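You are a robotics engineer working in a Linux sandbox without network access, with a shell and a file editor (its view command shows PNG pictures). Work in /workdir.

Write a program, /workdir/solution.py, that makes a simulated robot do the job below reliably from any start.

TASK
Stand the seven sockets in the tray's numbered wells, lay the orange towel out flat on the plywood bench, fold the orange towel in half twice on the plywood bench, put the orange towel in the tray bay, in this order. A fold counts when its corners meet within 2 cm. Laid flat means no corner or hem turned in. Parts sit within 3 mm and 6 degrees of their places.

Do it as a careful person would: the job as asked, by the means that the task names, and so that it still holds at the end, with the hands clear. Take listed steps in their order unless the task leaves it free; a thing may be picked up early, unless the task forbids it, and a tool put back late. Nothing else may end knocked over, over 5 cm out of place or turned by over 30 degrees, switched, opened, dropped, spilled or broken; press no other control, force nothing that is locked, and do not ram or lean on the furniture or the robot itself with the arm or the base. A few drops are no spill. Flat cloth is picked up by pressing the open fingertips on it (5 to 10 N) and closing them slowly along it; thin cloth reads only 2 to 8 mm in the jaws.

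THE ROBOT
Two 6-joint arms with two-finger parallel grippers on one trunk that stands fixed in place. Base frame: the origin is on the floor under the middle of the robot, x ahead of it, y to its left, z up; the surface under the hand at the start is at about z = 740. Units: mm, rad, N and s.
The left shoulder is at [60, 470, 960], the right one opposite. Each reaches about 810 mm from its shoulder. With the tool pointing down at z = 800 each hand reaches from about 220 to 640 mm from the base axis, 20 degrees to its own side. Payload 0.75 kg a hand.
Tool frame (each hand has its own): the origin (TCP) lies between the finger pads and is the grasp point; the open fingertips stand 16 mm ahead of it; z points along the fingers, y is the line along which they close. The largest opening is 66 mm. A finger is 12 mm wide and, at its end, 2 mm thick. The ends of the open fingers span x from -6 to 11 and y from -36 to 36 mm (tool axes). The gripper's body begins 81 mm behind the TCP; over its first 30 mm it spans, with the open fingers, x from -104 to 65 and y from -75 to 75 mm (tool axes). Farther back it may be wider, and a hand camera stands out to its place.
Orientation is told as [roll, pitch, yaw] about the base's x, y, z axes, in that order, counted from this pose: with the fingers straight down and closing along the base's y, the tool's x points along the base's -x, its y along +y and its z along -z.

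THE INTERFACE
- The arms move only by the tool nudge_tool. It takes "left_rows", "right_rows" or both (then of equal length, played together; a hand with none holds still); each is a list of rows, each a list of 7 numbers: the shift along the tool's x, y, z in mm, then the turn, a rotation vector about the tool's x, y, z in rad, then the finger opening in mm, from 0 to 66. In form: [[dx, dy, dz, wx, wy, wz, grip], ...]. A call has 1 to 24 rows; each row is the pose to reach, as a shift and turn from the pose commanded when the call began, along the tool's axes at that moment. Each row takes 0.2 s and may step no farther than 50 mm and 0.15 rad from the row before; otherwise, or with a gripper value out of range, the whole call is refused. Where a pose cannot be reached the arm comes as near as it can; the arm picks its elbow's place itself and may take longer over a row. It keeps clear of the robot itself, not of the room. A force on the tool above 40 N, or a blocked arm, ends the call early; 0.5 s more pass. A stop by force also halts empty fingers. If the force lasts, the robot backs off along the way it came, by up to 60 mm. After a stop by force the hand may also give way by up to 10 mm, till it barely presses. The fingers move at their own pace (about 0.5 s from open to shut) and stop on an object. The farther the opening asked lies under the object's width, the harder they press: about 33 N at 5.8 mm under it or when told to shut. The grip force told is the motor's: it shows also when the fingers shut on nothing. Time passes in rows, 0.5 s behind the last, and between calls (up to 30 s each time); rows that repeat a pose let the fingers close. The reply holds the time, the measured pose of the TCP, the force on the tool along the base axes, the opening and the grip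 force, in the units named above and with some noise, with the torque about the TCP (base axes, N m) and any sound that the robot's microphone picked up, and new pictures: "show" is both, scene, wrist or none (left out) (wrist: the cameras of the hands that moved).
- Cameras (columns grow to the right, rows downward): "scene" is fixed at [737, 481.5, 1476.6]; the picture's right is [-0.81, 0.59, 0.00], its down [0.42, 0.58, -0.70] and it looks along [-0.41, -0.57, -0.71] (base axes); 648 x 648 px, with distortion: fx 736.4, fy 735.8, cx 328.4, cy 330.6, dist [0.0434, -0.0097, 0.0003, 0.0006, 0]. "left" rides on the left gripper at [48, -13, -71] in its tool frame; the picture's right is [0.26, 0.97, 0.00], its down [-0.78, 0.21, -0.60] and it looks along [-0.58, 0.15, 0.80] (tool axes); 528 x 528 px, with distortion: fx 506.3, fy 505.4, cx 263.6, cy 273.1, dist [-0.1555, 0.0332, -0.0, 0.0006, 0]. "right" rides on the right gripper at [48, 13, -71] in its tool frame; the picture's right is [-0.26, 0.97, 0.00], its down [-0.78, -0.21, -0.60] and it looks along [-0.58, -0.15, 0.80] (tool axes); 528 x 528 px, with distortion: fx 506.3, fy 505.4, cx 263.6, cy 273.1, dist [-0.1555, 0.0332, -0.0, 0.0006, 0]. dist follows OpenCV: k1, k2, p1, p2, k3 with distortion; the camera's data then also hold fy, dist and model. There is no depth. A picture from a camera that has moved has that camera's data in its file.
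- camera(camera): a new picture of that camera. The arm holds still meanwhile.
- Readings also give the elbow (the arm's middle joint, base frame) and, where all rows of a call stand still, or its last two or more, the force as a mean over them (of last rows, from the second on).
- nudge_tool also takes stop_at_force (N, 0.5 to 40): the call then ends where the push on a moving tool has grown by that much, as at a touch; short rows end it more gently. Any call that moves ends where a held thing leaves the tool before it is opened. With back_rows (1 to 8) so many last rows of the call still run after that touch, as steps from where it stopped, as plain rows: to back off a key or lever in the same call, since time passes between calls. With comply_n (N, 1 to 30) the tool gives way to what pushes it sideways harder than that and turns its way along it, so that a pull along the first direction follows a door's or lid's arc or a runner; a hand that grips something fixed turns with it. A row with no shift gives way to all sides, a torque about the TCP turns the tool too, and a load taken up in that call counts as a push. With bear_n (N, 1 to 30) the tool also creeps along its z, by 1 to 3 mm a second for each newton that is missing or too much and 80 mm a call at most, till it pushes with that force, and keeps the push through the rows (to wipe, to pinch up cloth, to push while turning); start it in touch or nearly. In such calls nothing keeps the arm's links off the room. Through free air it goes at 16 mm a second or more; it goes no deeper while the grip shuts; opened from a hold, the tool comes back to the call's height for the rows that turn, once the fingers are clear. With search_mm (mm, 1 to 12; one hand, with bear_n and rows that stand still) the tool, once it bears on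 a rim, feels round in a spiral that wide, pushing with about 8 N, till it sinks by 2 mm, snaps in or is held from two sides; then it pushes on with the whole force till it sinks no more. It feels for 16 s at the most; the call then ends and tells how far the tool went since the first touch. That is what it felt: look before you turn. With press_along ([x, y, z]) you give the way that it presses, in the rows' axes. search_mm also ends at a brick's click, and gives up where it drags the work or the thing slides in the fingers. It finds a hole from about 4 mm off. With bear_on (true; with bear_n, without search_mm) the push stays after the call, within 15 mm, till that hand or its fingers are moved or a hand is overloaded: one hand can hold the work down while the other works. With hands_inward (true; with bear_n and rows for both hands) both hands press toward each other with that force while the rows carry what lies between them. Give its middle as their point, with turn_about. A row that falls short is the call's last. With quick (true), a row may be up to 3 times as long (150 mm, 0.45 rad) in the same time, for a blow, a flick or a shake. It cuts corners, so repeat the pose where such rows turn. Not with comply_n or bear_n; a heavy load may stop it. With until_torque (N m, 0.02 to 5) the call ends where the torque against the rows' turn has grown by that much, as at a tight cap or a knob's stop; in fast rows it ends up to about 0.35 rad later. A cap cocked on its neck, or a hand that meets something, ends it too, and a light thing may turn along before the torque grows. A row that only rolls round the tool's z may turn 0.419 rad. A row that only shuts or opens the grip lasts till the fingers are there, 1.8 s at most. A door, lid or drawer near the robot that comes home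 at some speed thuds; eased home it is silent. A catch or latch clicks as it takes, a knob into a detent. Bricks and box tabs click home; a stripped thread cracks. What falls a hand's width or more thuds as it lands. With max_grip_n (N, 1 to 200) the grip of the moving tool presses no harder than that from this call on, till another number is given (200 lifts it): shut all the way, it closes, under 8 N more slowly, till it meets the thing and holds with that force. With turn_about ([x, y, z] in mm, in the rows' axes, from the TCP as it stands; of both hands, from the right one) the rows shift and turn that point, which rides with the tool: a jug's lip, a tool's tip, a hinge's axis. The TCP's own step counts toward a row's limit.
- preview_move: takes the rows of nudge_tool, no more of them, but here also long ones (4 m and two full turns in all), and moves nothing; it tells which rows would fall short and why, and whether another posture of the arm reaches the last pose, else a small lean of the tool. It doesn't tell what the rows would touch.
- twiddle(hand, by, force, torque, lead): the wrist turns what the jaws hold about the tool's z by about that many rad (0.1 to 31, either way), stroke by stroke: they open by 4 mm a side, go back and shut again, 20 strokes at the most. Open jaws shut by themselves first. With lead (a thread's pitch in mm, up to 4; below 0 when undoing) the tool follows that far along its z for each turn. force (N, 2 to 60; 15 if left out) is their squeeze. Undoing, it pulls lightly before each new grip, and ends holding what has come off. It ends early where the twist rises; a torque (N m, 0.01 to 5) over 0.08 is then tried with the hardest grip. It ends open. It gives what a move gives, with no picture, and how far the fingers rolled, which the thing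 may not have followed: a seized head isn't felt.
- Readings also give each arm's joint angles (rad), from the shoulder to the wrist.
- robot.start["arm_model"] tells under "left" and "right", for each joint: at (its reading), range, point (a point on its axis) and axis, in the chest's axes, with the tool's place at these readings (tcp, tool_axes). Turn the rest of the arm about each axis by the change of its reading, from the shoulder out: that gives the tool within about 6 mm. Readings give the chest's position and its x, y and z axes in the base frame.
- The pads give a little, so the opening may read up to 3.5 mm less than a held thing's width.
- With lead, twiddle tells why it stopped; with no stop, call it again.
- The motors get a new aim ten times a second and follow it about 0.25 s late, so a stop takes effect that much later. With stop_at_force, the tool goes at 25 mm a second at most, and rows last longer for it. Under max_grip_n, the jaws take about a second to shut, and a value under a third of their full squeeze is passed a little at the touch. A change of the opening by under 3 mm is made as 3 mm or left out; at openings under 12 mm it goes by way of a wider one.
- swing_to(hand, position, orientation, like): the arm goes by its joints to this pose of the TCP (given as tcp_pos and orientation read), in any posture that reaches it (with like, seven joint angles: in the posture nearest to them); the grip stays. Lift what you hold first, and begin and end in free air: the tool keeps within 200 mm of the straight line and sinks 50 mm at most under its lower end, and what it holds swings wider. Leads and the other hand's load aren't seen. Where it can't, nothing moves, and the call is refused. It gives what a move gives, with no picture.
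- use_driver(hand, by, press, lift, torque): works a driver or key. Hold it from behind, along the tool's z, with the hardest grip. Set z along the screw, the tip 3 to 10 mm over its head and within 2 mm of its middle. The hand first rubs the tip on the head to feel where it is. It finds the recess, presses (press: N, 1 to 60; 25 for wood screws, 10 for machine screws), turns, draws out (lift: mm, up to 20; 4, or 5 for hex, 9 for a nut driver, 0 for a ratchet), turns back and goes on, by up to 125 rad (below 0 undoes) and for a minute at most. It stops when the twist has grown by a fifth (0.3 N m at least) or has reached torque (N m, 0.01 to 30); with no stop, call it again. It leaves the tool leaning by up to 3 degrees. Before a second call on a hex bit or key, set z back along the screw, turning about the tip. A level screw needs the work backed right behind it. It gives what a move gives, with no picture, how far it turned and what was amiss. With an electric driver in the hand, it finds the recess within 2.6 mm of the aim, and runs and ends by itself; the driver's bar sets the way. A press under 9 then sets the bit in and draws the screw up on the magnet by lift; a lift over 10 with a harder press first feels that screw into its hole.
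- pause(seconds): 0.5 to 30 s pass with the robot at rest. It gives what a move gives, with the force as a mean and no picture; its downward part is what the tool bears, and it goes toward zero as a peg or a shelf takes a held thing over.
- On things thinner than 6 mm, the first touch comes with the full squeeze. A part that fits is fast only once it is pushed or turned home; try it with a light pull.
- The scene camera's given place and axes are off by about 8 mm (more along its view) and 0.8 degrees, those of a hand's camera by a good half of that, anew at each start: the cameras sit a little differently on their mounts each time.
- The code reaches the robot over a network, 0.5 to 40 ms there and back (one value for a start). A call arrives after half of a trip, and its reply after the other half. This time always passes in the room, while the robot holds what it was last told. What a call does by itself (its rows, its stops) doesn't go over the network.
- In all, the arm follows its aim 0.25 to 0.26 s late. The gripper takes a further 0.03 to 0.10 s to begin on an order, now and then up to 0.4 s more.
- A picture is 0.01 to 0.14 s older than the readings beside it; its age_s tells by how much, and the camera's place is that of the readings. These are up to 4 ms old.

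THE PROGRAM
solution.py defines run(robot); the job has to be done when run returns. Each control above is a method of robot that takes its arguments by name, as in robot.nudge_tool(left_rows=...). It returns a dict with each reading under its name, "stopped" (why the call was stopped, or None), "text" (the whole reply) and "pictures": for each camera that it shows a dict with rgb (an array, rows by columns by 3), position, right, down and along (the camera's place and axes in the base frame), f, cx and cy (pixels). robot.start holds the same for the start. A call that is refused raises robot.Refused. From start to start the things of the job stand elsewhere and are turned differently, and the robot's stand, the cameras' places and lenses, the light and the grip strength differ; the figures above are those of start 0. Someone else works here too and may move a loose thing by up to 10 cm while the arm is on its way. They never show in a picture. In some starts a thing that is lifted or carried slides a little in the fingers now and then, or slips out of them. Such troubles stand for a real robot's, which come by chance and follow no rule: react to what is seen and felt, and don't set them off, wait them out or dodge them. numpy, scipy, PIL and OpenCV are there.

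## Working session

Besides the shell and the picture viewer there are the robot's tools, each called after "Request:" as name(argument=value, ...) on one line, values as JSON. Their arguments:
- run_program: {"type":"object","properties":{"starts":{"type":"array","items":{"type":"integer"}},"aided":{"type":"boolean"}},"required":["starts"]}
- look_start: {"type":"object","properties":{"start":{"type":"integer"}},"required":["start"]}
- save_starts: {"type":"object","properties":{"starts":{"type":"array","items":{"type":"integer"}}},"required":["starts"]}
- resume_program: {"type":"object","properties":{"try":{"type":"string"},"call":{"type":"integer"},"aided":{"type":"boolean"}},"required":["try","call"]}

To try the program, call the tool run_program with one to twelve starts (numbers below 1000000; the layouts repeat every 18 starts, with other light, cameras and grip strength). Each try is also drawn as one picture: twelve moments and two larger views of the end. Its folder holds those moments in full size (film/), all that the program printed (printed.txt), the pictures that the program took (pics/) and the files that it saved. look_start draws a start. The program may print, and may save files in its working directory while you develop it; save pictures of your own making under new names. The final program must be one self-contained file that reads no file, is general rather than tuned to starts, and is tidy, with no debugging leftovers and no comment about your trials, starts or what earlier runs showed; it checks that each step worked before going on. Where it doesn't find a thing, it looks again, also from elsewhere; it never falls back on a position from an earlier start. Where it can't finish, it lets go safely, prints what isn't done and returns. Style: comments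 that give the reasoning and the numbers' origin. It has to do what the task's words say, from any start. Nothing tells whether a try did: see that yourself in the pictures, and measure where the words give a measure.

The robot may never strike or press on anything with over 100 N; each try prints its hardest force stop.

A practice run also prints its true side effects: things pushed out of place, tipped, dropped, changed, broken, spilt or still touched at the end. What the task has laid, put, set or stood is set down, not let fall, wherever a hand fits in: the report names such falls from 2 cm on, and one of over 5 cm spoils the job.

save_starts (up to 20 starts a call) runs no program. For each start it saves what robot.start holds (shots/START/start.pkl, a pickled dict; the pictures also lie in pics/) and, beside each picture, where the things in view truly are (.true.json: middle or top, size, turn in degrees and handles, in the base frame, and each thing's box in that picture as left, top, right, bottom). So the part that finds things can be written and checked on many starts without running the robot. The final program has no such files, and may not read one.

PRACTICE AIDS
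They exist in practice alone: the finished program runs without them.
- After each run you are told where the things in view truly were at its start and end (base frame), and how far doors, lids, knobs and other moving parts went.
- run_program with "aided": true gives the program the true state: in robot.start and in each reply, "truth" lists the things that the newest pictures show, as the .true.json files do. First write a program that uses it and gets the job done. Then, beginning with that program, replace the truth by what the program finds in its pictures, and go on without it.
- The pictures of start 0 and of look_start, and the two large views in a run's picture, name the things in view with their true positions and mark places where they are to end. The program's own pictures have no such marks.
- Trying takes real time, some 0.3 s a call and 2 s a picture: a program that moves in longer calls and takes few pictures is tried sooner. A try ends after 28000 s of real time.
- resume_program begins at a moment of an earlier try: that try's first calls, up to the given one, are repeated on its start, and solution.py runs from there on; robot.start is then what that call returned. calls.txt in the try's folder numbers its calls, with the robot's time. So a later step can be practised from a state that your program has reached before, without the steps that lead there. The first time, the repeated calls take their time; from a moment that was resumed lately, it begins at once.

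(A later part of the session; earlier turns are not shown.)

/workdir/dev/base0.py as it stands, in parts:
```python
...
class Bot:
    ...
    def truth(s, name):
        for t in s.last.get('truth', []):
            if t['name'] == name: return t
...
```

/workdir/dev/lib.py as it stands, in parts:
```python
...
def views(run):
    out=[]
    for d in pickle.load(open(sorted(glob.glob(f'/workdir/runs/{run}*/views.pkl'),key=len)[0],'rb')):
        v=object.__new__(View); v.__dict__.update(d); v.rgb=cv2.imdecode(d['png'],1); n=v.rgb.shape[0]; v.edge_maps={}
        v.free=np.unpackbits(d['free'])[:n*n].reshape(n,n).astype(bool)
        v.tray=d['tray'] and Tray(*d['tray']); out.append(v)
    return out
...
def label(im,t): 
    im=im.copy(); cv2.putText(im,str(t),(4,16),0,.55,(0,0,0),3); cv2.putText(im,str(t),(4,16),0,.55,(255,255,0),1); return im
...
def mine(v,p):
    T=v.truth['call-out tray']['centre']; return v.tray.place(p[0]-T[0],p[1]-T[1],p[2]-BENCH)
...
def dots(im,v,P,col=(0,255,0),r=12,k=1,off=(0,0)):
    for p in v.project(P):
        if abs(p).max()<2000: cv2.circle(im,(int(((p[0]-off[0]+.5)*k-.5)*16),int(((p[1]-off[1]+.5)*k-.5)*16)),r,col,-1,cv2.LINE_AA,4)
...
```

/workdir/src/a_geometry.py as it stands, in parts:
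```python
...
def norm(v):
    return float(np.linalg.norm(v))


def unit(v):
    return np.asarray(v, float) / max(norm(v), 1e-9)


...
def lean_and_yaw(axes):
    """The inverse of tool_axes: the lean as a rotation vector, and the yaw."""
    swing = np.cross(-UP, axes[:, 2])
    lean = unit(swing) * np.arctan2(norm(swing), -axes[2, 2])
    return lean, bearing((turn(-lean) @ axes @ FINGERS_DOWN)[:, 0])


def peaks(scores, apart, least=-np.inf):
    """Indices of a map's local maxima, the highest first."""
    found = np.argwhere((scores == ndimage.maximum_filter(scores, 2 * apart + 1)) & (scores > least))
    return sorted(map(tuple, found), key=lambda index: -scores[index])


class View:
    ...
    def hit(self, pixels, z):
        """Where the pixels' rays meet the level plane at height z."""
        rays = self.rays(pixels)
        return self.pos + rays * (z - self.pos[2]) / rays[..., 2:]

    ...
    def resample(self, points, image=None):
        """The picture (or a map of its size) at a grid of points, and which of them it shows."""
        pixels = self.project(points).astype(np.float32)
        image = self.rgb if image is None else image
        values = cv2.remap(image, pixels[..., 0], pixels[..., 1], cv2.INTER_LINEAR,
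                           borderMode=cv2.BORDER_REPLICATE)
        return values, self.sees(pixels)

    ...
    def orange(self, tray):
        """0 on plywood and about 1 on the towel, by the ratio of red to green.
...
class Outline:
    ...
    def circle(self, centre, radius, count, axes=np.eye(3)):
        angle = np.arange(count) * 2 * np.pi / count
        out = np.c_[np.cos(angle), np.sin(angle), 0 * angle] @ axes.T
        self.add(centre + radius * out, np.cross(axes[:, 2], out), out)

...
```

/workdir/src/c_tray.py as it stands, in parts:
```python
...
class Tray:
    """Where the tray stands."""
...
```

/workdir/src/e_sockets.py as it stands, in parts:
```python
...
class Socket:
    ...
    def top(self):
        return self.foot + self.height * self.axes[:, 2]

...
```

View /tmp/o.png

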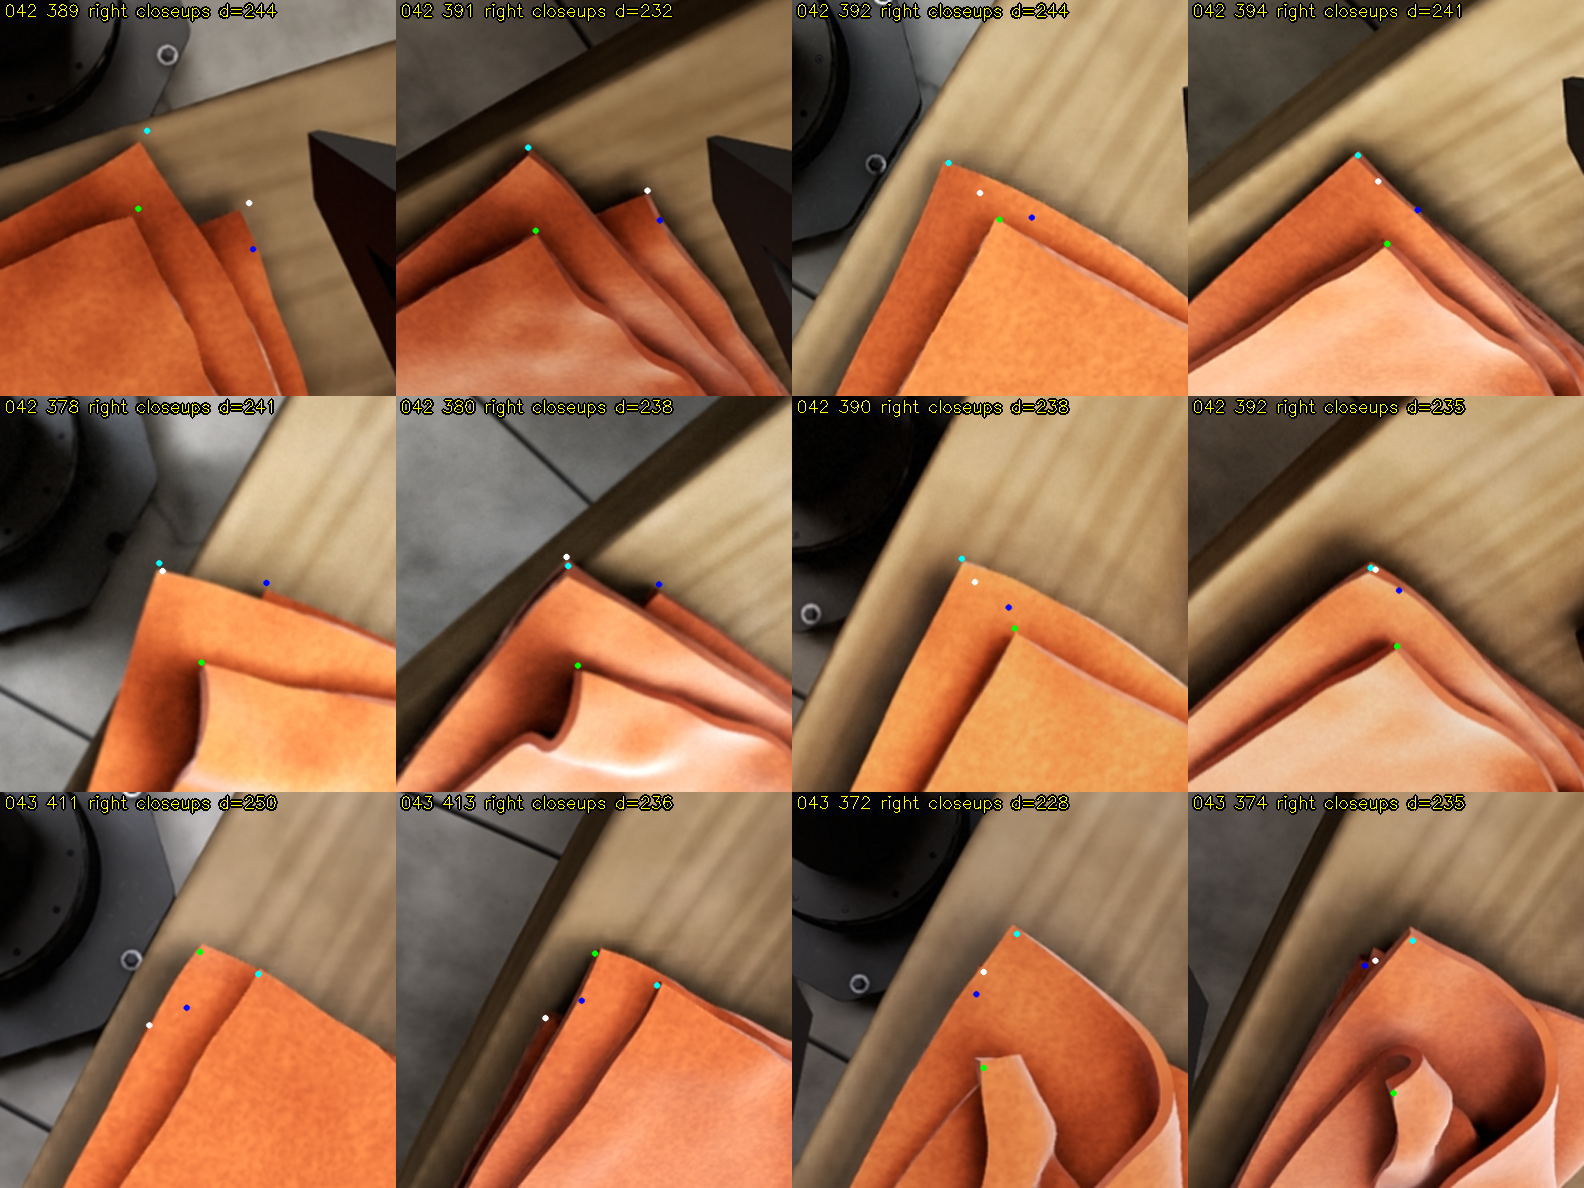

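```bash
cd /workdir/dev; cat r1.py r2.py; python3 r1.py 045 | cut -c1-220 | head -50; python3 r2.py 045 | cut -c1-220 | head -40
```

```text
import pickle, glob, sys, numpy as np
np.set_printoptions(precision=0, suppress=True, linewidth=220)
rows=[]
for f in sorted(glob.glob(f'/workdir/runs/{sys.argv[1]}_*/rec.pkl')):
    R=pickle.load(open(f,'rb')); name=f.split('/')[-2][4:]
    for i,r in enumerate(R):
        if r['note']!='f1 start': continue
        seq={}
        for q in R[i+1:i+5]:
            if q['note'].endswith('start'): break
            seq[q['note'][3:]]=q
        P=r['P']; head=f"{name[5:]} #{r['call']} o{P['open']} {P['rel']:5s} i{P['inset']} g{P['grip']:3d} z{P['z']}"
        if 'laid' not in seq: print(head,'FAILED', list(seq), seq.get('hung',{}).get('ok')); continue
        d,o,l=seq['drawn'],seq['over'],seq['laid']; top=np.argsort(d['T'][:,2])[2:]; low=np.argsort(d['T'][:,2])[:2]
        top=top[np.argsort(d['T'][top,1])]; low=low[np.argsort(d['T'][low,1])]; s=head
        for k in (0,1):
            tip=o['tips'][k]; t=l['T'][top[k]]; sg=1 if k==0 else -1
            s+=f" | g{o['gaps'][k]:4.1f} land {tip[0]-t[0]:3.0f} out {sg*(tip[1]-t[1]):3.0f} z{t[2]:3.0f} lowx {o['T'][low[k],0]:3.0f} mv {np.linalg.norm((l['T']-d['T'])[low[k],:2]):2.0f} dy {l['T'][low[k],1]-t[1]:3.0f} est {o['corners'][k][0]-o['T'][low[k],0]:3.0f}"
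        rows.append((P['open'],P['rel'],s))
for r in sorted(rows): print(r[2])
import pickle, glob, sys, numpy as np
np.set_printoptions(precision=0, suppress=True, linewidth=220)
rows=[]
for f in sorted(glob.glob(f'/workdir/runs/{sys.argv[1]}_*/rec.pkl')):
    R=pickle.load(open(f,'rb')); name=f.split('/')[-2][4:]
    for i,r in enumerate(R):
        if r['note']!='f1 start': continue
        seq={}
        for q in R[i+1:i+5]:
            if q['note'].endswith('start'): break
            seq[q['note'][3:]]=q
        P=r['P']; head=f"{name[5:]} #{r['call']} o{P['open']} {P['rel']:5s} g{P['grip']:3d} z{P['z']}"
        if 'laid' not in seq or name[5:]=='78' and r['call'] in (421,373): continue
        h,d,o,l=seq['hung'],seq['drawn'],seq['over'],seq['laid']; top=np.argsort(d['T'][:,2])[2:]; low=np.argsort(d['T'][:,2])[:2]
        top=top[np.argsort(d['T'][top,1])]; low=low[np.argsort(d['T'][low,1])]; s=head
        for k in (0,1):
            tip=o['tips'][k]; t=l['T'][top[k]]
            s+=f" | g{o['gaps'][k]:4.1f} land {tip[0]-t[0]:3.0f} s {290-(h['tips'][k,2]-h['T'][low[k],2]):3.0f} hung{(h['T'][top[k]]-h['tips'][k])} over{o['T'][top[k]]-tip}"
        rows.append((P['open'],P['rel'],s))
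for r in sorted(rows): print(r[2].replace('.]',']').replace('. ',' '))
74 #561 o42 wipe  i25 g 14 z15 FAILED ['hung', 'drawn'] True
74 #413 o26 free  i25 g200 z15 | g 2.4 land  48 out  20 z 11 lowx  40 mv  0 dy  -5 est   5 | g 2.8 land  44 out  25 z  9 lowx  40 mv  2 dy  -3 est   5
77 #299 o26 free  i25 g 14 z15 | g 2.7 land  23 out  24 z 10 lowx  26 mv  0 dy   7 est  11 | g 2.7 land  38 out  17 z 13 lowx  36 mv  1 dy   8 est   9
80 #467 o26 free  i36 g 14 z15 | g 2.7 land  36 out  30 z 10 lowx  43 mv  0 dy  -1 est   0 | g 3.0 land  18 out  32 z  9 lowx  65 mv  0 dy   7 est -11
74 #266 o26 slide i36 g200 z21 | g 2.8 land  22 out  35 z 10 lowx  44 mv  0 dy -11 est   1 | g 3.2 land  22 out  30 z 13 lowx  24 mv  1 dy -11 est  21
77 #544 o26 slide i25 g200 z15 | g 2.3 land  19 out  21 z  9 lowx  20 mv  1 dy  -3 est  25 | g 2.0 land  32 out  16 z 10 lowx  23 mv  1 dy   2 est  22
77 #251 o26 wipe  i25 g200 z15 | g 2.7 land  30 out  23 z  9 lowx  34 mv  0 dy  -8 est   3 | g 2.7 land  22 out  26 z  8 lowx  32 mv  1 dy  -7 est  13
80 #564 o26 wipe  i36 g 14 z15 | g 2.9 land  12 out  31 z 12 lowx  32 mv  4 dy   0 est   7 | g 2.9 land  63 out  18 z  9 lowx  37 mv 34 dy   2 est   6
85 #334 o26 wipe  i36 g 14 z21 | g 2.7 land  18 out  33 z  9 lowx  12 mv  0 dy  18 est  21 | g 2.9 land  47 out  25 z 11 lowx  48 mv  0 dy  18 est  -3
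74 #767 o33 free  i30 g200 z17 | g 2.6 land  25 out  33 z  7 lowx  14 mv  0 dy   7 est   2 | g 2.8 land  36 out  21 z 16 lowx  27 mv  2 dy  11 est   1
75 #624 o33 free  i30 g200 z17 | g 3.2 land  27 out  25 z  8 lowx  31 mv  2 dy  10 est   3 | g 2.8 land   6 out  23 z  9 lowx  66 mv  1 dy  16 est  -9
77 #593 o33 free  i25 g200 z21 | g 2.7 land  35 out  13 z 12 lowx  32 mv  0 dy  -1 est  13 | g 3.1 land  38 out  22 z 11 lowx  43 mv  0 dy   6 est   2
77 #642 o33 free  i30 g200 z17 | g 2.3 land  52 out  16 z 12 lowx  22 mv  2 dy  14 est  32 | g 3.1 land  55 out  23 z  3 lowx  66 mv  1 dy  19 est -11
78 #637 o33 free  i30 g200 z17 | g 3.1 land  42 out  31 z  8 lowx  51 mv  6 dy   3 est   2 | g 3.9 land  60 out  10 z  7 lowx  53 mv  6 dy  11 est  -2
80 #419 o33 free  i36 g200 z21 | g 2.7 land  26 out  31 z 11 lowx  46 mv  0 dy  -3 est  -1 | g 2.9 land  18 out  23 z 17 lowx  56 mv  0 dy   7 est -11
80 #738 o33 free  i30 g200 z17 | g 2.9 land  38 out  24 z  3 lowx  51 mv  2 dy  -8 est  -5 | g 2.9 land  48 out  18 z  9 lowx  51 mv  4 dy   1 est  -3
85 #392 o33 free  i25 g200 z15 | g 3.2 land  20 out  23 z 19 lowx  57 mv  1 dy  -6 est  -6 | g 2.5 land  24 out  11 z 15 lowx  33 mv  4 dy   1 est  -2
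85 #669 o33 free  i30 g200 z17 | g 2.7 land  17 out  32 z 12 lowx  11 mv  1 dy  18 est   3 | g 2.9 land  36 out  17 z 12 lowx  40 mv  1 dy  21 est  -5
74 #315 o33 slide i25 g 14 z15 | g 4.0 land  43 out  21 z  9 lowx  36 mv  0 dy   1 est   9 | g 3.0 land  39 out   6 z 12 lowx  48 mv  6 dy  19 est  -3
77 #348 o33 slide i36 g200 z15 | g 3.1 land  28 out  34 z  9 lowx  28 mv  0 dy   6 est  17 | g 2.7 land  41 out  27 z  9 lowx  51 mv  1 dy  13 est  -6
85 #530 o33 slide i25 g200 z15 | g 2.6 land  38 out  20 z  9 lowx  30 mv  0 dy   4 est  15 | g 2.6 land  30 out  22 z 19 lowx  54 mv  1 dy  14 est  -9
74 #512 o33 wipe  i25 g 14 z21 | g 4.2 land  48 out  18 z  9 lowx  37 mv  0 dy   2 est   8 | g 4.0 land  39 out  27 z 10 lowx  55 mv  2 dy   4 est -10
75 #485 o33 wipe  i25 g200 z15 | g 2.8 land  37 out  23 z  8 lowx  26 mv  0 dy   4 est  19 | g 2.6 land  52 out  14 z 15 lowx  41 mv 15 dy   0 est   4
78 #421 o33 wipe  i36 g 14 z21 | g 6.1 land  87 out -42 z  3 lowx 258 mv  7 dy -17 est -213 | g 6.5 land  22 out  45 z  3 lowx 191 mv 63 dy   3 est -54
85 #577 o33 wipe  i36 g 14 z21 | g 2.7 land  25 out  33 z 13 lowx  25 mv  0 dy   6 est  20 | g 2.9 land  36 out  27 z 11 lowx  41 mv  0 dy  10 est  -3
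74 #364 o42 free  i36 g200 z21 | g 2.6 land  49 out  28 z  9 lowx  38 mv  0 dy  -5 est   7 | g 3.6 land  55 out  31 z 13 lowx  44 mv  0 dy   0 est   1
75 #532 o42 free  i36 g 14 z21 | g 4.2 land  33 out  36 z  8 lowx  34 mv  0 dy  10 est  11 | g 4.6 land  50 out  21 z 14 lowx  53 mv  0 dy  16 est  -8
77 #397 o42 free  i36 g 14 z21 | g 4.3 land  54 out  34 z  8 lowx  65 mv  2 dy   4 est  -4 | g 3.1 land  45 out  21 z 15 lowx  61 mv  0 dy  12 est -16
80 #517 o42 free  i25 g 14 z21 | g 4.4 land  28 out  14 z  9 lowx  44 mv  0 dy   2 est   1 | g 4.8 land  52 out  15 z 12 lowx  57 mv  1 dy   9 est  -6
85 #623 o42 free  i25 g200 z15 | g 4.2 land  31 out  17 z  9 lowx  39 mv  2 dy   6 est   6 | g 3.0 land  58 out  12 z 17 lowx  50 mv  3 dy  13 est  -1
74 #463 o42 slide i25 g 14 z15 | g 4.6 land  49 out  24 z 10 lowx  25 mv  1 dy  10 est  20 | g 2.8 land  50 out  10 z 15 lowx  44 mv  0 dy  21 est   1
75 #578 o42 slide i25 g 14 z21 | g 3.8 land  39 out  19 z  9 lowx  35 mv  0 dy   3 est  10 | g 2.9 land  47 out  17 z 13 lowx  48 mv  0 dy  12 est  -3
77 #495 o42 slide i36 g 14 z15 | g 4.3 land  66 out  27 z  9 lowx  55 mv  1 dy  -5 est -10 | g 3.5 land  47 out  26 z 14 lowx  57 mv  4 dy   3 est -12
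78 #373 o42 slide i36 g200 z15 | g 5.2 land  39 out  28 z 44 lowx 163 mv 14 dy  43 est -118 | g 6.5 land  26 out  28 z 27 lowx 120 mv 51 dy   2 est -75
80 #372 o42 slide i25 g 14 z21 | g 4.4 land  41 out  15 z 12 lowx  38 mv  0 dy -13 est   7 | g 2.7 land  18 out  13 z  9 lowx  32 mv  5 dy  -2 est  13
85 #484 o42 slide i36 g 14 z21 | g 4.5 land  43 out  31 z  9 lowx  32 mv  0 dy  -5 est  13 | g 2.9 land  46 out  20 z  9 lowx  32 mv  0 dy   5 est  13
77 #446 o42 wipe  i36 g200 z21 | g 3.5 land  45 out  36 z  9 lowx  27 mv  0 dy  -6 est  18 | g 2.3 land  46 out  27 z  9 lowx  28 mv  0 dy  -2 est  17
78 #324 o42 wipe  i36 g 14 z21 | g 4.5 land  44 out  32 z  9 lowx  44 mv  0 dy   5 est   1 | g 2.9 land  57 out  27 z 12 lowx  59 mv  0 dy   6 est -14
80 #324 o42 wipe  i25 g200 z21 | g 3.8 land  44 out  25 z  9 lowx  52 mv  0 dy   3 est  -7 | g 3.0 land  35 out  13 z 19 lowx  70 mv  0 dy  10 est -25
85 #438 o42 wipe  i25 g 14 z15 | g 4.4 land  38 out  18 z  8 lowx  44 mv  1 dy   8 est   1 | g 4.4 land  80 out   7 z 12 lowx  69 mv 24 dy  10 est  -9
74 #413 o26 free  g200 z15 | g 2.4 land  48 s  -2 hung[  2 -24   2] over[  2 -25   1] | g 2.8 land  44 s  10 hung[-7 28 16] over[-14  22  18]
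77 #299 o26 free  g 14 z15 | g 2.7 land  23 s   2 hung[  1 -25   8] over[ -4 -25   5] | g 2.7 land  38 s   6 hung[ 6 22  8] over[ 0 24  9]
80 #467 o26 free  g 14 z15 | g 2.7 land  36 s   1 hung[ 13 -35   2] over[ -5 -32   9] | g 3.0 land  18 s  12 hung[-2 30 -5] over[-4 29 -3]
74 #266 o26 slide g200 z21 | g 2.8 land  22 s  23 hung[-11 -29   2] over[ -9 -30  -1] | g 3.2 land  22 s  -3 hung[-9 36 -3] over[-19  27  -1]
77 #544 o26 slide g200 z15 | g 2.3 land  19 s   3 hung[  2 -24   5] over[ -9 -22  -0] | g 2.0 land  32 s   3 hung[-3 23  7] over[ 3 20  9]
77 #251 o26 wipe  g200 z15 | g 2.7 land  30 s   7 hung[  0 -30  10] over[ -8 -29   8] | g 2.7 land  22 s  12 hung[-0 19 17] over[-1 20 18]
80 #564 o26 wipe  g 14 z15 | g 2.9 land  12 s   3 hung[ 12 -29  -4] over[ 13 -28   3] | g 2.9 land  63 s  11 hung[ 6 30 17] over[ 2 28 19]
85 #334 o26 wipe  g 14 z21 | g 2.7 land  18 s   3 hung[ -1 -37   8] over[ -4 -37  -1] | g 2.9 land  47 s  11 hung[ 5 31 14] over[-3 30 14]
74 #767 o33 free  g200 z17 | g 2.6 land  25 s   9 hung[ -7 -24  10] over[-13 -21   2] | g 2.8 land  36 s   9 hung[ 4 31 16] over[-3 32 16]
75 #624 o33 free  g200 z17 | g 3.2 land  27 s  25 hung[-12 -23   5] over[-12 -22   4] | g 2.8 land   6 s  15 hung[ 6 25 -1] over[-6 24  2]
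77 #593 o33 free  g200 z21 | g 2.7 land  35 s  11 hung[  2 -21  17] over[  1 -22  16] | g 3.1 land  38 s  13 hung[ 3 23 19] over[-1 23 19]
77 #642 o33 free  g200 z17 | g 2.3 land  52 s   3 hung[  2 -24   5] over[  6 -23   4] | g 3.1 land  55 s  39 hung[-9 18 15] over[-8 19 15]
78 #637 o33 free  g200 z17 | g 3.1 land  42 s  31 hung[-12 -16  10] over[-11 -18  10] | g 3.9 land  60 s  29 hung[-6 21  8] over[-5 21  8]
80 #419 o33 free  g200 z21 | g 2.7 land  26 s  22 hung[  3 -28   7] over[ 14 -26  13] | g 2.9 land  18 s   8 hung[14 29 12] over[ 7 28 13]
80 #738 o33 free  g200 z17 | g 2.9 land  38 s  27 hung[  2 -17  19] over[  3 -20  18] | g 2.9 land  48 s  16 hung[12 22  9] over[17 18  5]
85 #392 o33 free  g200 z15 | g 3.2 land  20 s  11 hung[ -3 -18  16] over[ -1 -22  12] | g 2.5 land  24 s   6 hung[ 1 21 13] over[ 1 21 13]
85 #669 o33 free  g200 z17 | g 2.7 land  17 s   7 hung[  4 -28   8] over[  0 -32   7] | g 2.9 land  36 s   9 hung[-4 29 11] over[-9 25 14]
74 #315 o33 slide g 14 z15 | g 4.0 land  43 s  18 hung[  1 -19   9] over[ -3 -19  11] | g 3.0 land  39 s  19 hung[-3 18 25] over[-10  23  19]
77 #348 o33 slide g200 z15 | g 3.1 land  28 s   8 hung[  5 -34  13] over[ -8 -35  10] | g 2.7 land  41 s  28 hung[-2 20 30] over[-8 24 27]
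85 #530 o33 slide g200 z15 | g 2.6 land  38 s   5 hung[ -1 -20   8] over[ -4 -20   7] | g 2.6 land  30 s  19 hung[ 1 25 12] over[-4 21 15]
74 #512 o33 wipe  g 14 z21 | g 4.2 land  48 s  25 hung[ -1 -24   8] over[ -1 -26   3] | g 4.0 land  39 s  26 hung[-14  16   4] over[-13  17   5]
75 #485 o33 wipe  g200 z15 | g 2.8 land  37 s   8 hung[ -7 -29  13] over[-10 -28  11] | g 2.6 land  52 s   8 hung[ 1 20 15] over[ 2 20 18]
85 #577 o33 wipe  g 14 z21 | g 2.7 land  25 s   5 hung[  7 -27   8] over[  3 -29   8] | g 2.9 land  36 s  15 hung[-0 28 20] over[-2 27 20]
74 #364 o42 free  g200 z21 | g 2.6 land  49 s  31 hung[ -4 -27  35] over[ -2 -37  26] | g 3.6 land  55 s  22 hung[-10  26  20] over[-4 27 21]
75 #532 o42 free  g 14 z21 | g 4.2 land  33 s  21 hung[-15 -25  -0] over[-15 -24  -6] | g 4.6 land  50 s  23 hung[-4 26 15] over[-6 25 18]
77 #397 o42 free  g 14 z21 | g 4.3 land  54 s  28 hung[-11 -28   8] over[-13 -29   3] | g 3.1 land  45 s  22 hung[ 6 26 28] over[ 4 28 29]
80 #517 o42 free  g 14 z21 | g 4.4 land  28 s  21 hung[  0 -19   2] over[  1 -21  -2] | g 4.8 land  52 s  21 hung[-3 20  2] over[-4 18  3]
85 #623 o42 free  g200 z15 | g 4.2 land  31 s  22 hung[ -2 -21   2] over[ -2 -20  -3] | g 3.0 land  58 s  26 hung[ 3  2 28] over[ 3  1 27]
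74 #463 o42 slide g 14 z15 | g 4.6 land  49 s  18 hung[ -1 -20  -1] over[ -1 -20  -2] | g 2.8 land  50 s  22 hung[-2 16 28] over[-10  20  24]
75 #578 o42 slide g 14 z21 | g 3.8 land  39 s  17 hung[  0 -23  23] over[-11 -21  22] | g 2.9 land  47 s  19 hung[ 2 15 28] over[-5 21 22]
77 #495 o42 slide g 14 z15 | g 4.3 land  66 s  27 hung[-13 -28   6] over[-12 -30  -1] | g 3.5 land  47 s  30 hung[ 0 28 17] over[-2 31 11]
80 #372 o42 slide g 14 z21 | g 4.4 land  41 s  22 hung[ -4 -19   8] over[ -5 -21   4] | g 2.7 land  18 s   8 hung[ 5 16 15] over[ 0 13 16]
85 #484 o42 slide g 14 z21 | g 4.5 land  43 s  23 hung[-13 -33   6] over[-15 -31  -1] | g 2.9 land  46 s  13 hung[-1 27 18] over[-7 23 22]
77 #446 o42 wipe  g200 z21 | g 3.5 land  45 s  18 hung[  6 -35  23] over[ -7 -38  18] | g 2.3 land  46 s  21 hung[-1 18 26] over[-0 18 27]
78 #324 o42 wipe  g 14 z21 | g 4.5 land  44 s  23 hung[-14 -27   2] over[-13 -29   1] | g 2.9 land  57 s  32 hung[ 1 33 25] over[ 2 31 25]
80 #324 o42 wipe  g200 z21 | g 3.8 land  44 s  23 hung[ -4 -21   1] over[ -4 -23  -3] | g 3.0 land  35 s  19 hung[ 8 18 10] over[ 9 16 10]
85 #438 o42 wipe  g 14 z15 | g 4.4 land  38 s  21 hung[ -2 -20   2] over[ -3 -20  -3] | g 4.4 land  80 s  23 hung[-3 23  4] over[-3 21  5]
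```

```bash
cd /workdir/dev; cat > /tmp/a.py <<'E'
import sys; sys.path.insert(0,'/workdir/dev')
from lib import *
ims=[]
for r,lo in (('045_start74',767),('045_start77',593),('045_start85',669),('045_start80',738)):
    V=[v for v in views(r) if v.tag=='fold1' and v.call>lo][:4]
    for v in V:
        im=(255*(v.rgb/255.)**.8).astype(np.uint8); C=np.array([mine(v,p) for p in v.truth['orange towel']['own_corners']])
        for p in C: dots(im,v,p[None],(0,255,0) if p[2]<748 else (0,255,255),70)
        pos,ax,gap=v.poses[v.cam]; l,y=lean_and_yaw(ax)
        ims.append(label(cv2.resize(im,(396,396),interpolation=cv2.INTER_AREA),f'{r[9:]} {v.call} {v.cam} z{pos[2]-756:.0f} lean{norm(l):.2f} yaw{y:.1f}'))
cv2.imwrite('/tmp/o.png',np.vstack([np.hstack(ims[i:i+4]) for i in range(0,len(ims),4)])[...,::-1])
E
python3 /tmp/a.py
```

```text
(no output)
```

View /tmp/o.png

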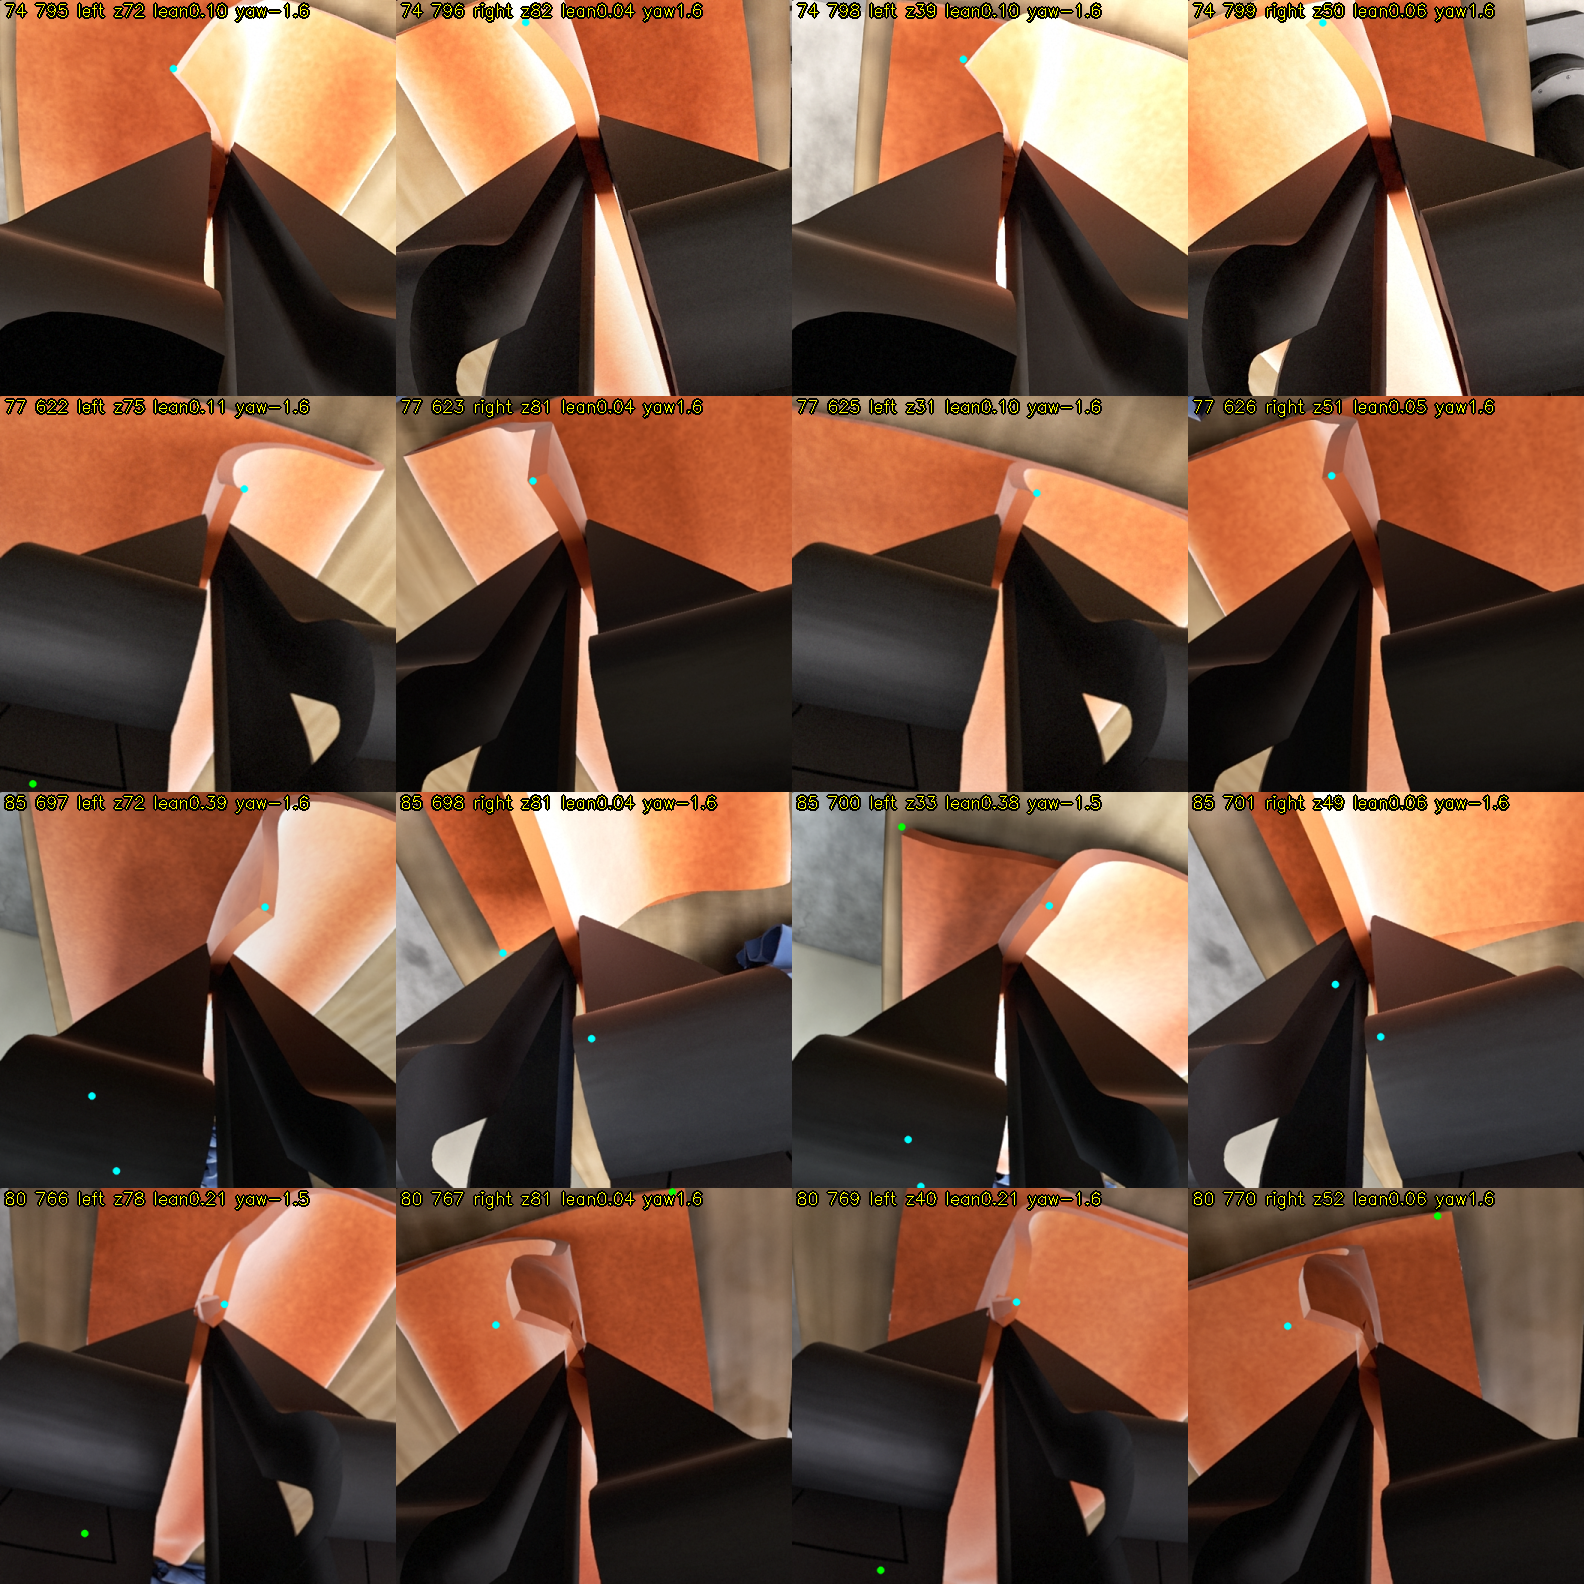

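```bash
cd /workdir/dev; cat > k1.py <<'E'
from lib import *
import os
if not os.path.exists('/tmp/cl.pkl'):
    D=[]
    for r in sorted(glob.glob('/workdir/runs/04[23]_*')):
        r=r.split('/')[-1]
        for v in views(r):
            if v.tag!='closeups': continue
            C=np.array([mine(v,p) for p in v.truth['orange towel']['own_corners']]); aim=v.hit(np.array([264,212.]),755)
            d=np.linalg.norm((C-aim)[:,:2],axis=1); near=C[d<110]
            if len(near) not in (2,4): continue
            mid=mine(v,v.truth['orange towel']['centre']); sy=np.sign(mid[1]-near[:,1].mean())
            D.append(dict(name=f'{r[:3]}_{r[9:]} {v.call}',v={k:x for k,x in v.__dict__.items() if k not in('truth','tray')},tray=(*v.tray.pos[:2],v.tray.yaw),near=near[np.argsort(near[:,2])],sy=sy))
    pickle.dump(D,open('/tmp/cl.pkl','wb'))
D=pickle.load(open('/tmp/cl.pkl','rb'))
def corner_scores(view,tray,origin,a,b):
    steps=np.arange(-25,95,0.5); pts=origin+steps[:,None,None]*a+steps[:,None]*b
    shade,seen=view.resample(pts,np.log(view.rgb[...,:2]+np.float32(15)).mean(2)); cloth=np.clip(view.resample(pts,view.orange(tray))[0]/0.6,0,1)
    arms=[]
    for axis in (0,1):
        sig=[(2,4),(4,2)][axis]
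        sharp=5*(ndimage.gaussian_filter(shade,sig,order=np.eye(2,dtype=int)[axis])-ndimage.gaussian_filter(shade,[(7,4),(4,7)][axis],order=np.eye(2,dtype=int)[axis]))
        edge=np.maximum(sharp/(np.abs(sharp)+0.05)*cloth,np.clip(7*ndimage.gaussian_filter(cloth,sig,order=np.eye(2,dtype=int)[axis]),-1,0.8))*seen
        run=np.arange(6,70); best=[]
        for slope in np.arange(-0.4,0.41,0.05):
            kernel=np.zeros((141,141),np.float32); idx=(70+np.rint(slope*run).astype(int),70+run); kernel[idx if axis==0 else idx[::-1]]=1/len(run)
            best.append(cv2.filter2D(edge.astype(np.float32),-1,kernel,borderType=cv2.BORDER_CONSTANT)-0.3*slope**2)
        arms.append(np.max(best,0))
    return pts,np.minimum(*arms),view.resample(pts)[0]
ims=[]
for d in D:
    v=object.__new__(View); v.__dict__.update(d['v']); tray=Tray(*d['tray']); N=d['near']; top=N[-1]
    a,b=np.array([1.,0,0]),np.array([0,d['sy'],0]); o=np.array([N[:,0].min(),d['sy']*(N[:,1]*d['sy']).min(),N[0,2]+3+6*(len(N)-1)])
    pts,S,im=corner_scores(v,tray,o,a,b); pk=peaks(S,4,0.12)[:6]
    good=[p for p in pk if S[p]>max(0.3,0.5*S.max())]; best=max(good,key=sum) if good else None
    print(d['name'],len(N),'steep',round(-unit(o-v.pos)[2],2),'ztop',round(top[2]-o[2]+3),'err',best and (pts[best]-top)[:2].round(),[(round(float(S[p]),2),*(pts[p]-top)[:2].round().astype(int).tolist()) for p in pk[:4]])
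    im=im.copy()
    for p in N: q=((p-o)@a+25)*2,((p-o)@b+25)*2; cv2.circle(im,(int(q[1]),int(q[0])),2,(0,255,0) if p is top or (p==top).all() else (255,255,255),-1)
    if best: cv2.circle(im,(int(best[1]),int(best[0])),6,(0,0,255),1)
    ims.append(label(cv2.resize(im[:198,:198],(176,176)),d['name']))
n=9
while len(ims)%n: ims.append(ims[0]*0)
cv2.imwrite('/tmp/o.png',np.vstack([np.hstack(ims[i:i+n]) for i in range(0,len(ims),n)])[...,::-1])
E
time python3 k1.py
```

```text
042_37 362 2 steep 0.99 ztop -1 err [41. -6.] [(0.83, 2, -2), (0.8, 4, -9), (0.8, 4, -8), (0.75, 41, -6)]
042_37 365 2 steep 0.99 ztop -3 err [ 0. -4.] [(0.8, 0, -1), (0.8, 0, -2), (0.8, 0, -2), (0.8, 0, -2)]
042_37 389 4 steep 0.96 ztop -8 err [ 2. -4.] [(0.85, 2, -4), (0.82, -17, 6), (0.68, 1, 9), (0.6, -12, -5)]
042_37 391 4 steep 0.81 ztop -8 err [-8.  5.] [(0.86, -8, 5), (0.86, -30, 22), (0.68, -6, 22), (0.59, -2, 44)]
042_38 368 2 steep 1.0 ztop -5 err [30.  6.] [(0.87, -17, 7), (0.56, 24, 6), (0.53, 30, 6), (0.33, 36, 0)]
042_38 372 2 steep 1.0 ztop -4 err [-0. -0.] [(0.8, 0, 0), (0.23, 50, -5), (0.23, 50, 2), (0.2, 60, 15)]
042_38 392 4 steep 1.0 ztop 1 err [ 0. -1.] [(0.85, 0, -1), (0.82, -24, 7), (0.79, -2, 9), (0.51, -18, -2)]
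042_38 394 4 steep 0.75 ztop 1 err [-1. -1.] [(0.91, -35, 16), (0.82, -1, -1), (0.72, -1, 13), (0.41, -27, -5)]
042_38 414 4 steep 1.0 ztop 2 err [ 0. -0.] [(0.85, 0, 0), (0.71, -25, 6), (0.68, 0, 11), (0.65, -22, 13)]
042_38 416 4 steep 0.79 ztop 2 err [-2. -0.] [(0.87, -35, 14), (0.87, -2, 0), (0.69, -32, 22), (0.68, -5, 13)]
042_39 328 2 steep 1.0 ztop 3 err [-2.  1.] [(0.86, -2, 1), (0.26, 53, 5), (0.24, 5, 28), (0.24, -4, 28)]
042_39 332 2 steep 1.0 ztop 2 err [64.  3.] [(0.83, 0, 12), (0.73, 0, 0), (0.56, 45, 7), (0.55, 66, 7)]
042_39 354 4 steep 0.99 ztop -1 err [1. 1.] [(0.83, 1, 1), (0.82, -21, 30), (0.52, -9, 5), (0.5, -20, 3)]
042_39 356 4 steep 0.81 ztop -1 err [2. 2.] [(0.81, -26, 36), (0.8, -22, 43), (0.76, 2, 2), (0.6, -11, 5)]
042_39 375 4 steep 0.99 ztop -1 err [1. 2.] [(0.82, -17, 30), (0.75, 1, 2), (0.58, -12, 0), (0.53, -19, 1)]
042_39 377 4 steep 0.78 ztop -1 err [1. 2.] [(0.81, -20, 40), (0.76, -28, 37), (0.75, -24, 36), (0.7, 1, 2)]
042_47 354 2 steep 0.99 ztop -2 err [40. 66.] [(0.81, -18, 4), (0.81, -21, 6), (0.47, 36, 70), (0.47, 40, 66)]
042_47 356 2 steep 0.99 ztop -1 err [50.  9.] [(0.69, 6, -2), (0.51, 50, 9), (0.42, 13, 10), (0.37, 28, 21)]
042_47 378 4 steep 0.99 ztop 0 err [  9. -35.] [(0.84, -26, 19), (0.76, 3, 0), (0.55, 9, -35), (0.49, -14, -4)]
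042_47 380 4 steep 0.8 ztop 0 err [5. 2.] [(0.82, -32, 26), (0.81, -32, 23), (0.75, -36, 22), (0.74, -37, 28)]
042_47 400 4 steep 0.99 ztop -2 err [ 4. -1.] [(0.86, -18, 26), (0.86, -23, 26), (0.69, -1, 1), (0.65, 4, -1)]
042_47 402 4 steep 0.8 ztop -2 err [-2.  2.] [(0.75, -27, 33), (0.71, -32, 32), (0.69, -34, 35), (0.63, -27, 38)]
042_48 381 2 steep 0.99 ztop 2 err [-1. -5.] [(0.88, -25, 16), (0.53, -1, -5), (0.4, -21, 0), (0.31, -24, 50)]
042_48 383 2 steep 0.99 ztop 4 err [0. 0.] [(0.85, 0, 0), (0.25, 10, -32), (0.24, -4, -40), (0.24, 17, -28)]
042_48 404 4 steep 0.99 ztop 0 err [ 2. -2.] [(0.86, -18, 6), (0.84, 2, -2), (0.82, 0, 5), (0.33, 46, 11)]
042_48 406 4 steep 0.76 ztop 0 err [ 0. -1.] [(0.84, -20, 14), (0.79, -2, 0), (0.79, 0, -1), (0.77, -27, 12)]
042_48 428 4 steep 1.0 ztop 0 err [-1. -1.] [(0.84, -12, 10), (0.81, -11, 16), (0.79, -1, -1), (0.78, 0, 7)]
042_48 431 4 steep 0.76 ztop 0 err [-3.  1.] [(0.8, -3, 1), (0.73, -4, 13), (0.7, -18, 18), (0.55, -18, 3)]
042_49 367 2 steep 0.99 ztop -3 err [-27.   8.] [(0.87, -27, 8), (0.35, 0, -6), (0.2, 37, 1), (0.2, -15, 36)]
042_49 369 2 steep 0.99 ztop -2 err [ 2. -1.] [(0.8, 0, -1), (0.8, 0, -1), (0.8, 1, -1), (0.8, 2, -1)]
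042_49 390 4 steep 0.99 ztop 2 err [ 3. -2.] [(0.83, 3, -2), (0.81, -25, 11), (0.69, 0, 12), (0.41, -19, -1)]
042_49 392 4 steep 0.77 ztop 2 err [ 1. -0.] [(0.82, 1, 0), (0.82, -31, 20), (0.61, 0, 16), (0.54, -13, -5)]
042_49 414 4 steep 0.99 ztop 0 err [ 0. -1.] [(0.81, 0, -1), (0.78, -27, 16), (0.73, -29, 10), (0.67, 1, 13)]
042_49 416 4 steep 0.8 ztop 0 err [-5.  0.] [(0.84, -36, 18), (0.78, -5, 0), (0.69, -34, 29), (0.68, -4, 15)]
042_51 404 2 steep 1.0 ztop -2 err [21.  6.] [(0.8, 21, 6), (0.74, -29, 13), (0.67, -19, 12), (0.26, -4, 2)]
042_51 406 2 steep 0.98 ztop -6 err [-21.  -6.] [(0.46, -29, -10), (0.46, -31, -6), (0.46, -21, -6), (0.23, -9, -10)]
043_55 506 2 steep 1.0 ztop 30 err [-35.   4.] [(0.8, -35, 6), (0.8, -35, 5), (0.8, -35, 4), (0.8, -35, 6)]
043_55 509 2 steep 0.99 ztop 4 err [ 9. -4.] [(0.81, -53, 5), (0.66, 9, -4), (0.57, -43, -18), (0.52, -56, -11)]
043_59 332 2 steep 0.99 ztop -3 err [52. -6.] [(0.82, 2, -2), (0.78, 16, -24), (0.72, 49, -6), (0.69, 52, -6)]
043_59 336 2 steep 1.0 ztop 1 err [ 4. -2.] [(0.82, 4, -2), (0.26, 58, -12), (0.25, 20, 2), (0.25, 74, -5)]
043_59 607 2 steep 0.99 ztop -3 err [ 4. -4.] [(0.81, -55, 25), (0.58, 4, -4), (0.25, -40, 28), (0.23, -2, 18)]
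043_59 609 2 steep 0.99 ztop 3 err [11. -4.] [(0.81, -1, -2), (0.81, 0, -2), (0.81, 1, -2), (0.81, 2, -2)]
043_65 387 2 steep 0.98 ztop -3 err [ 27. -24.] [(0.87, 0, -1), (0.61, 27, -24), (0.36, 3, -19), (0.36, 28, -1)]
043_65 389 2 steep 1.0 ztop 5 err [2. 5.] [(0.81, -1, 3), (0.81, 2, 5), (0.65, -7, 2), (0.32, -13, -8)]
043_65 411 4 steep 0.99 ztop -8 err [ 1. -0.] [(0.83, 1, 0), (0.8, -19, 0), (0.8, -19, 0), (0.8, -18, 0)]
043_65 413 4 steep 0.83 ztop -8 err [-4.  7.] [(0.88, -26, 10), (0.85, -4, 7), (0.32, -19, -2), (0.29, -33, 0)]
043_67 347 2 steep 0.99 ztop -3 err [-9. -2.] [(0.89, -38, 20), (0.54, -9, -2), (0.37, -34, 2), (0.28, 12, 8)]
043_67 349 2 steep 0.99 ztop 3 err [-1.  2.] [(0.85, -1, 2), (0.29, 16, 2), (0.25, 4, -40), (0.24, 46, -45)]
043_67 372 4 steep 1.0 ztop 23 err [ 28. -14.] [(0.8, -15, 42), (0.65, 53, 29), (0.5, 28, -14), (0.46, 16, -11)]
043_67 374 4 steep 0.81 ztop 23 err [ 32. -15.] [(0.85, -16, 46), (0.62, -25, 45), (0.52, -1, 7), (0.52, 1, 6)]
043_79 525 2 steep 0.96 ztop -4 err [41.  6.] [(0.84, 10, 29), (0.63, 41, 6), (0.29, 16, 12), (0.23, 72, 13)]
043_79 527 2 steep 0.99 ztop 0 err None [(0.24, 12, 12), (0.21, 49, -4), (0.2, 0, -45), (0.2, 1, 13)]
real	0m24.470s
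user	0m23.378s
sys	0m0.756s
```

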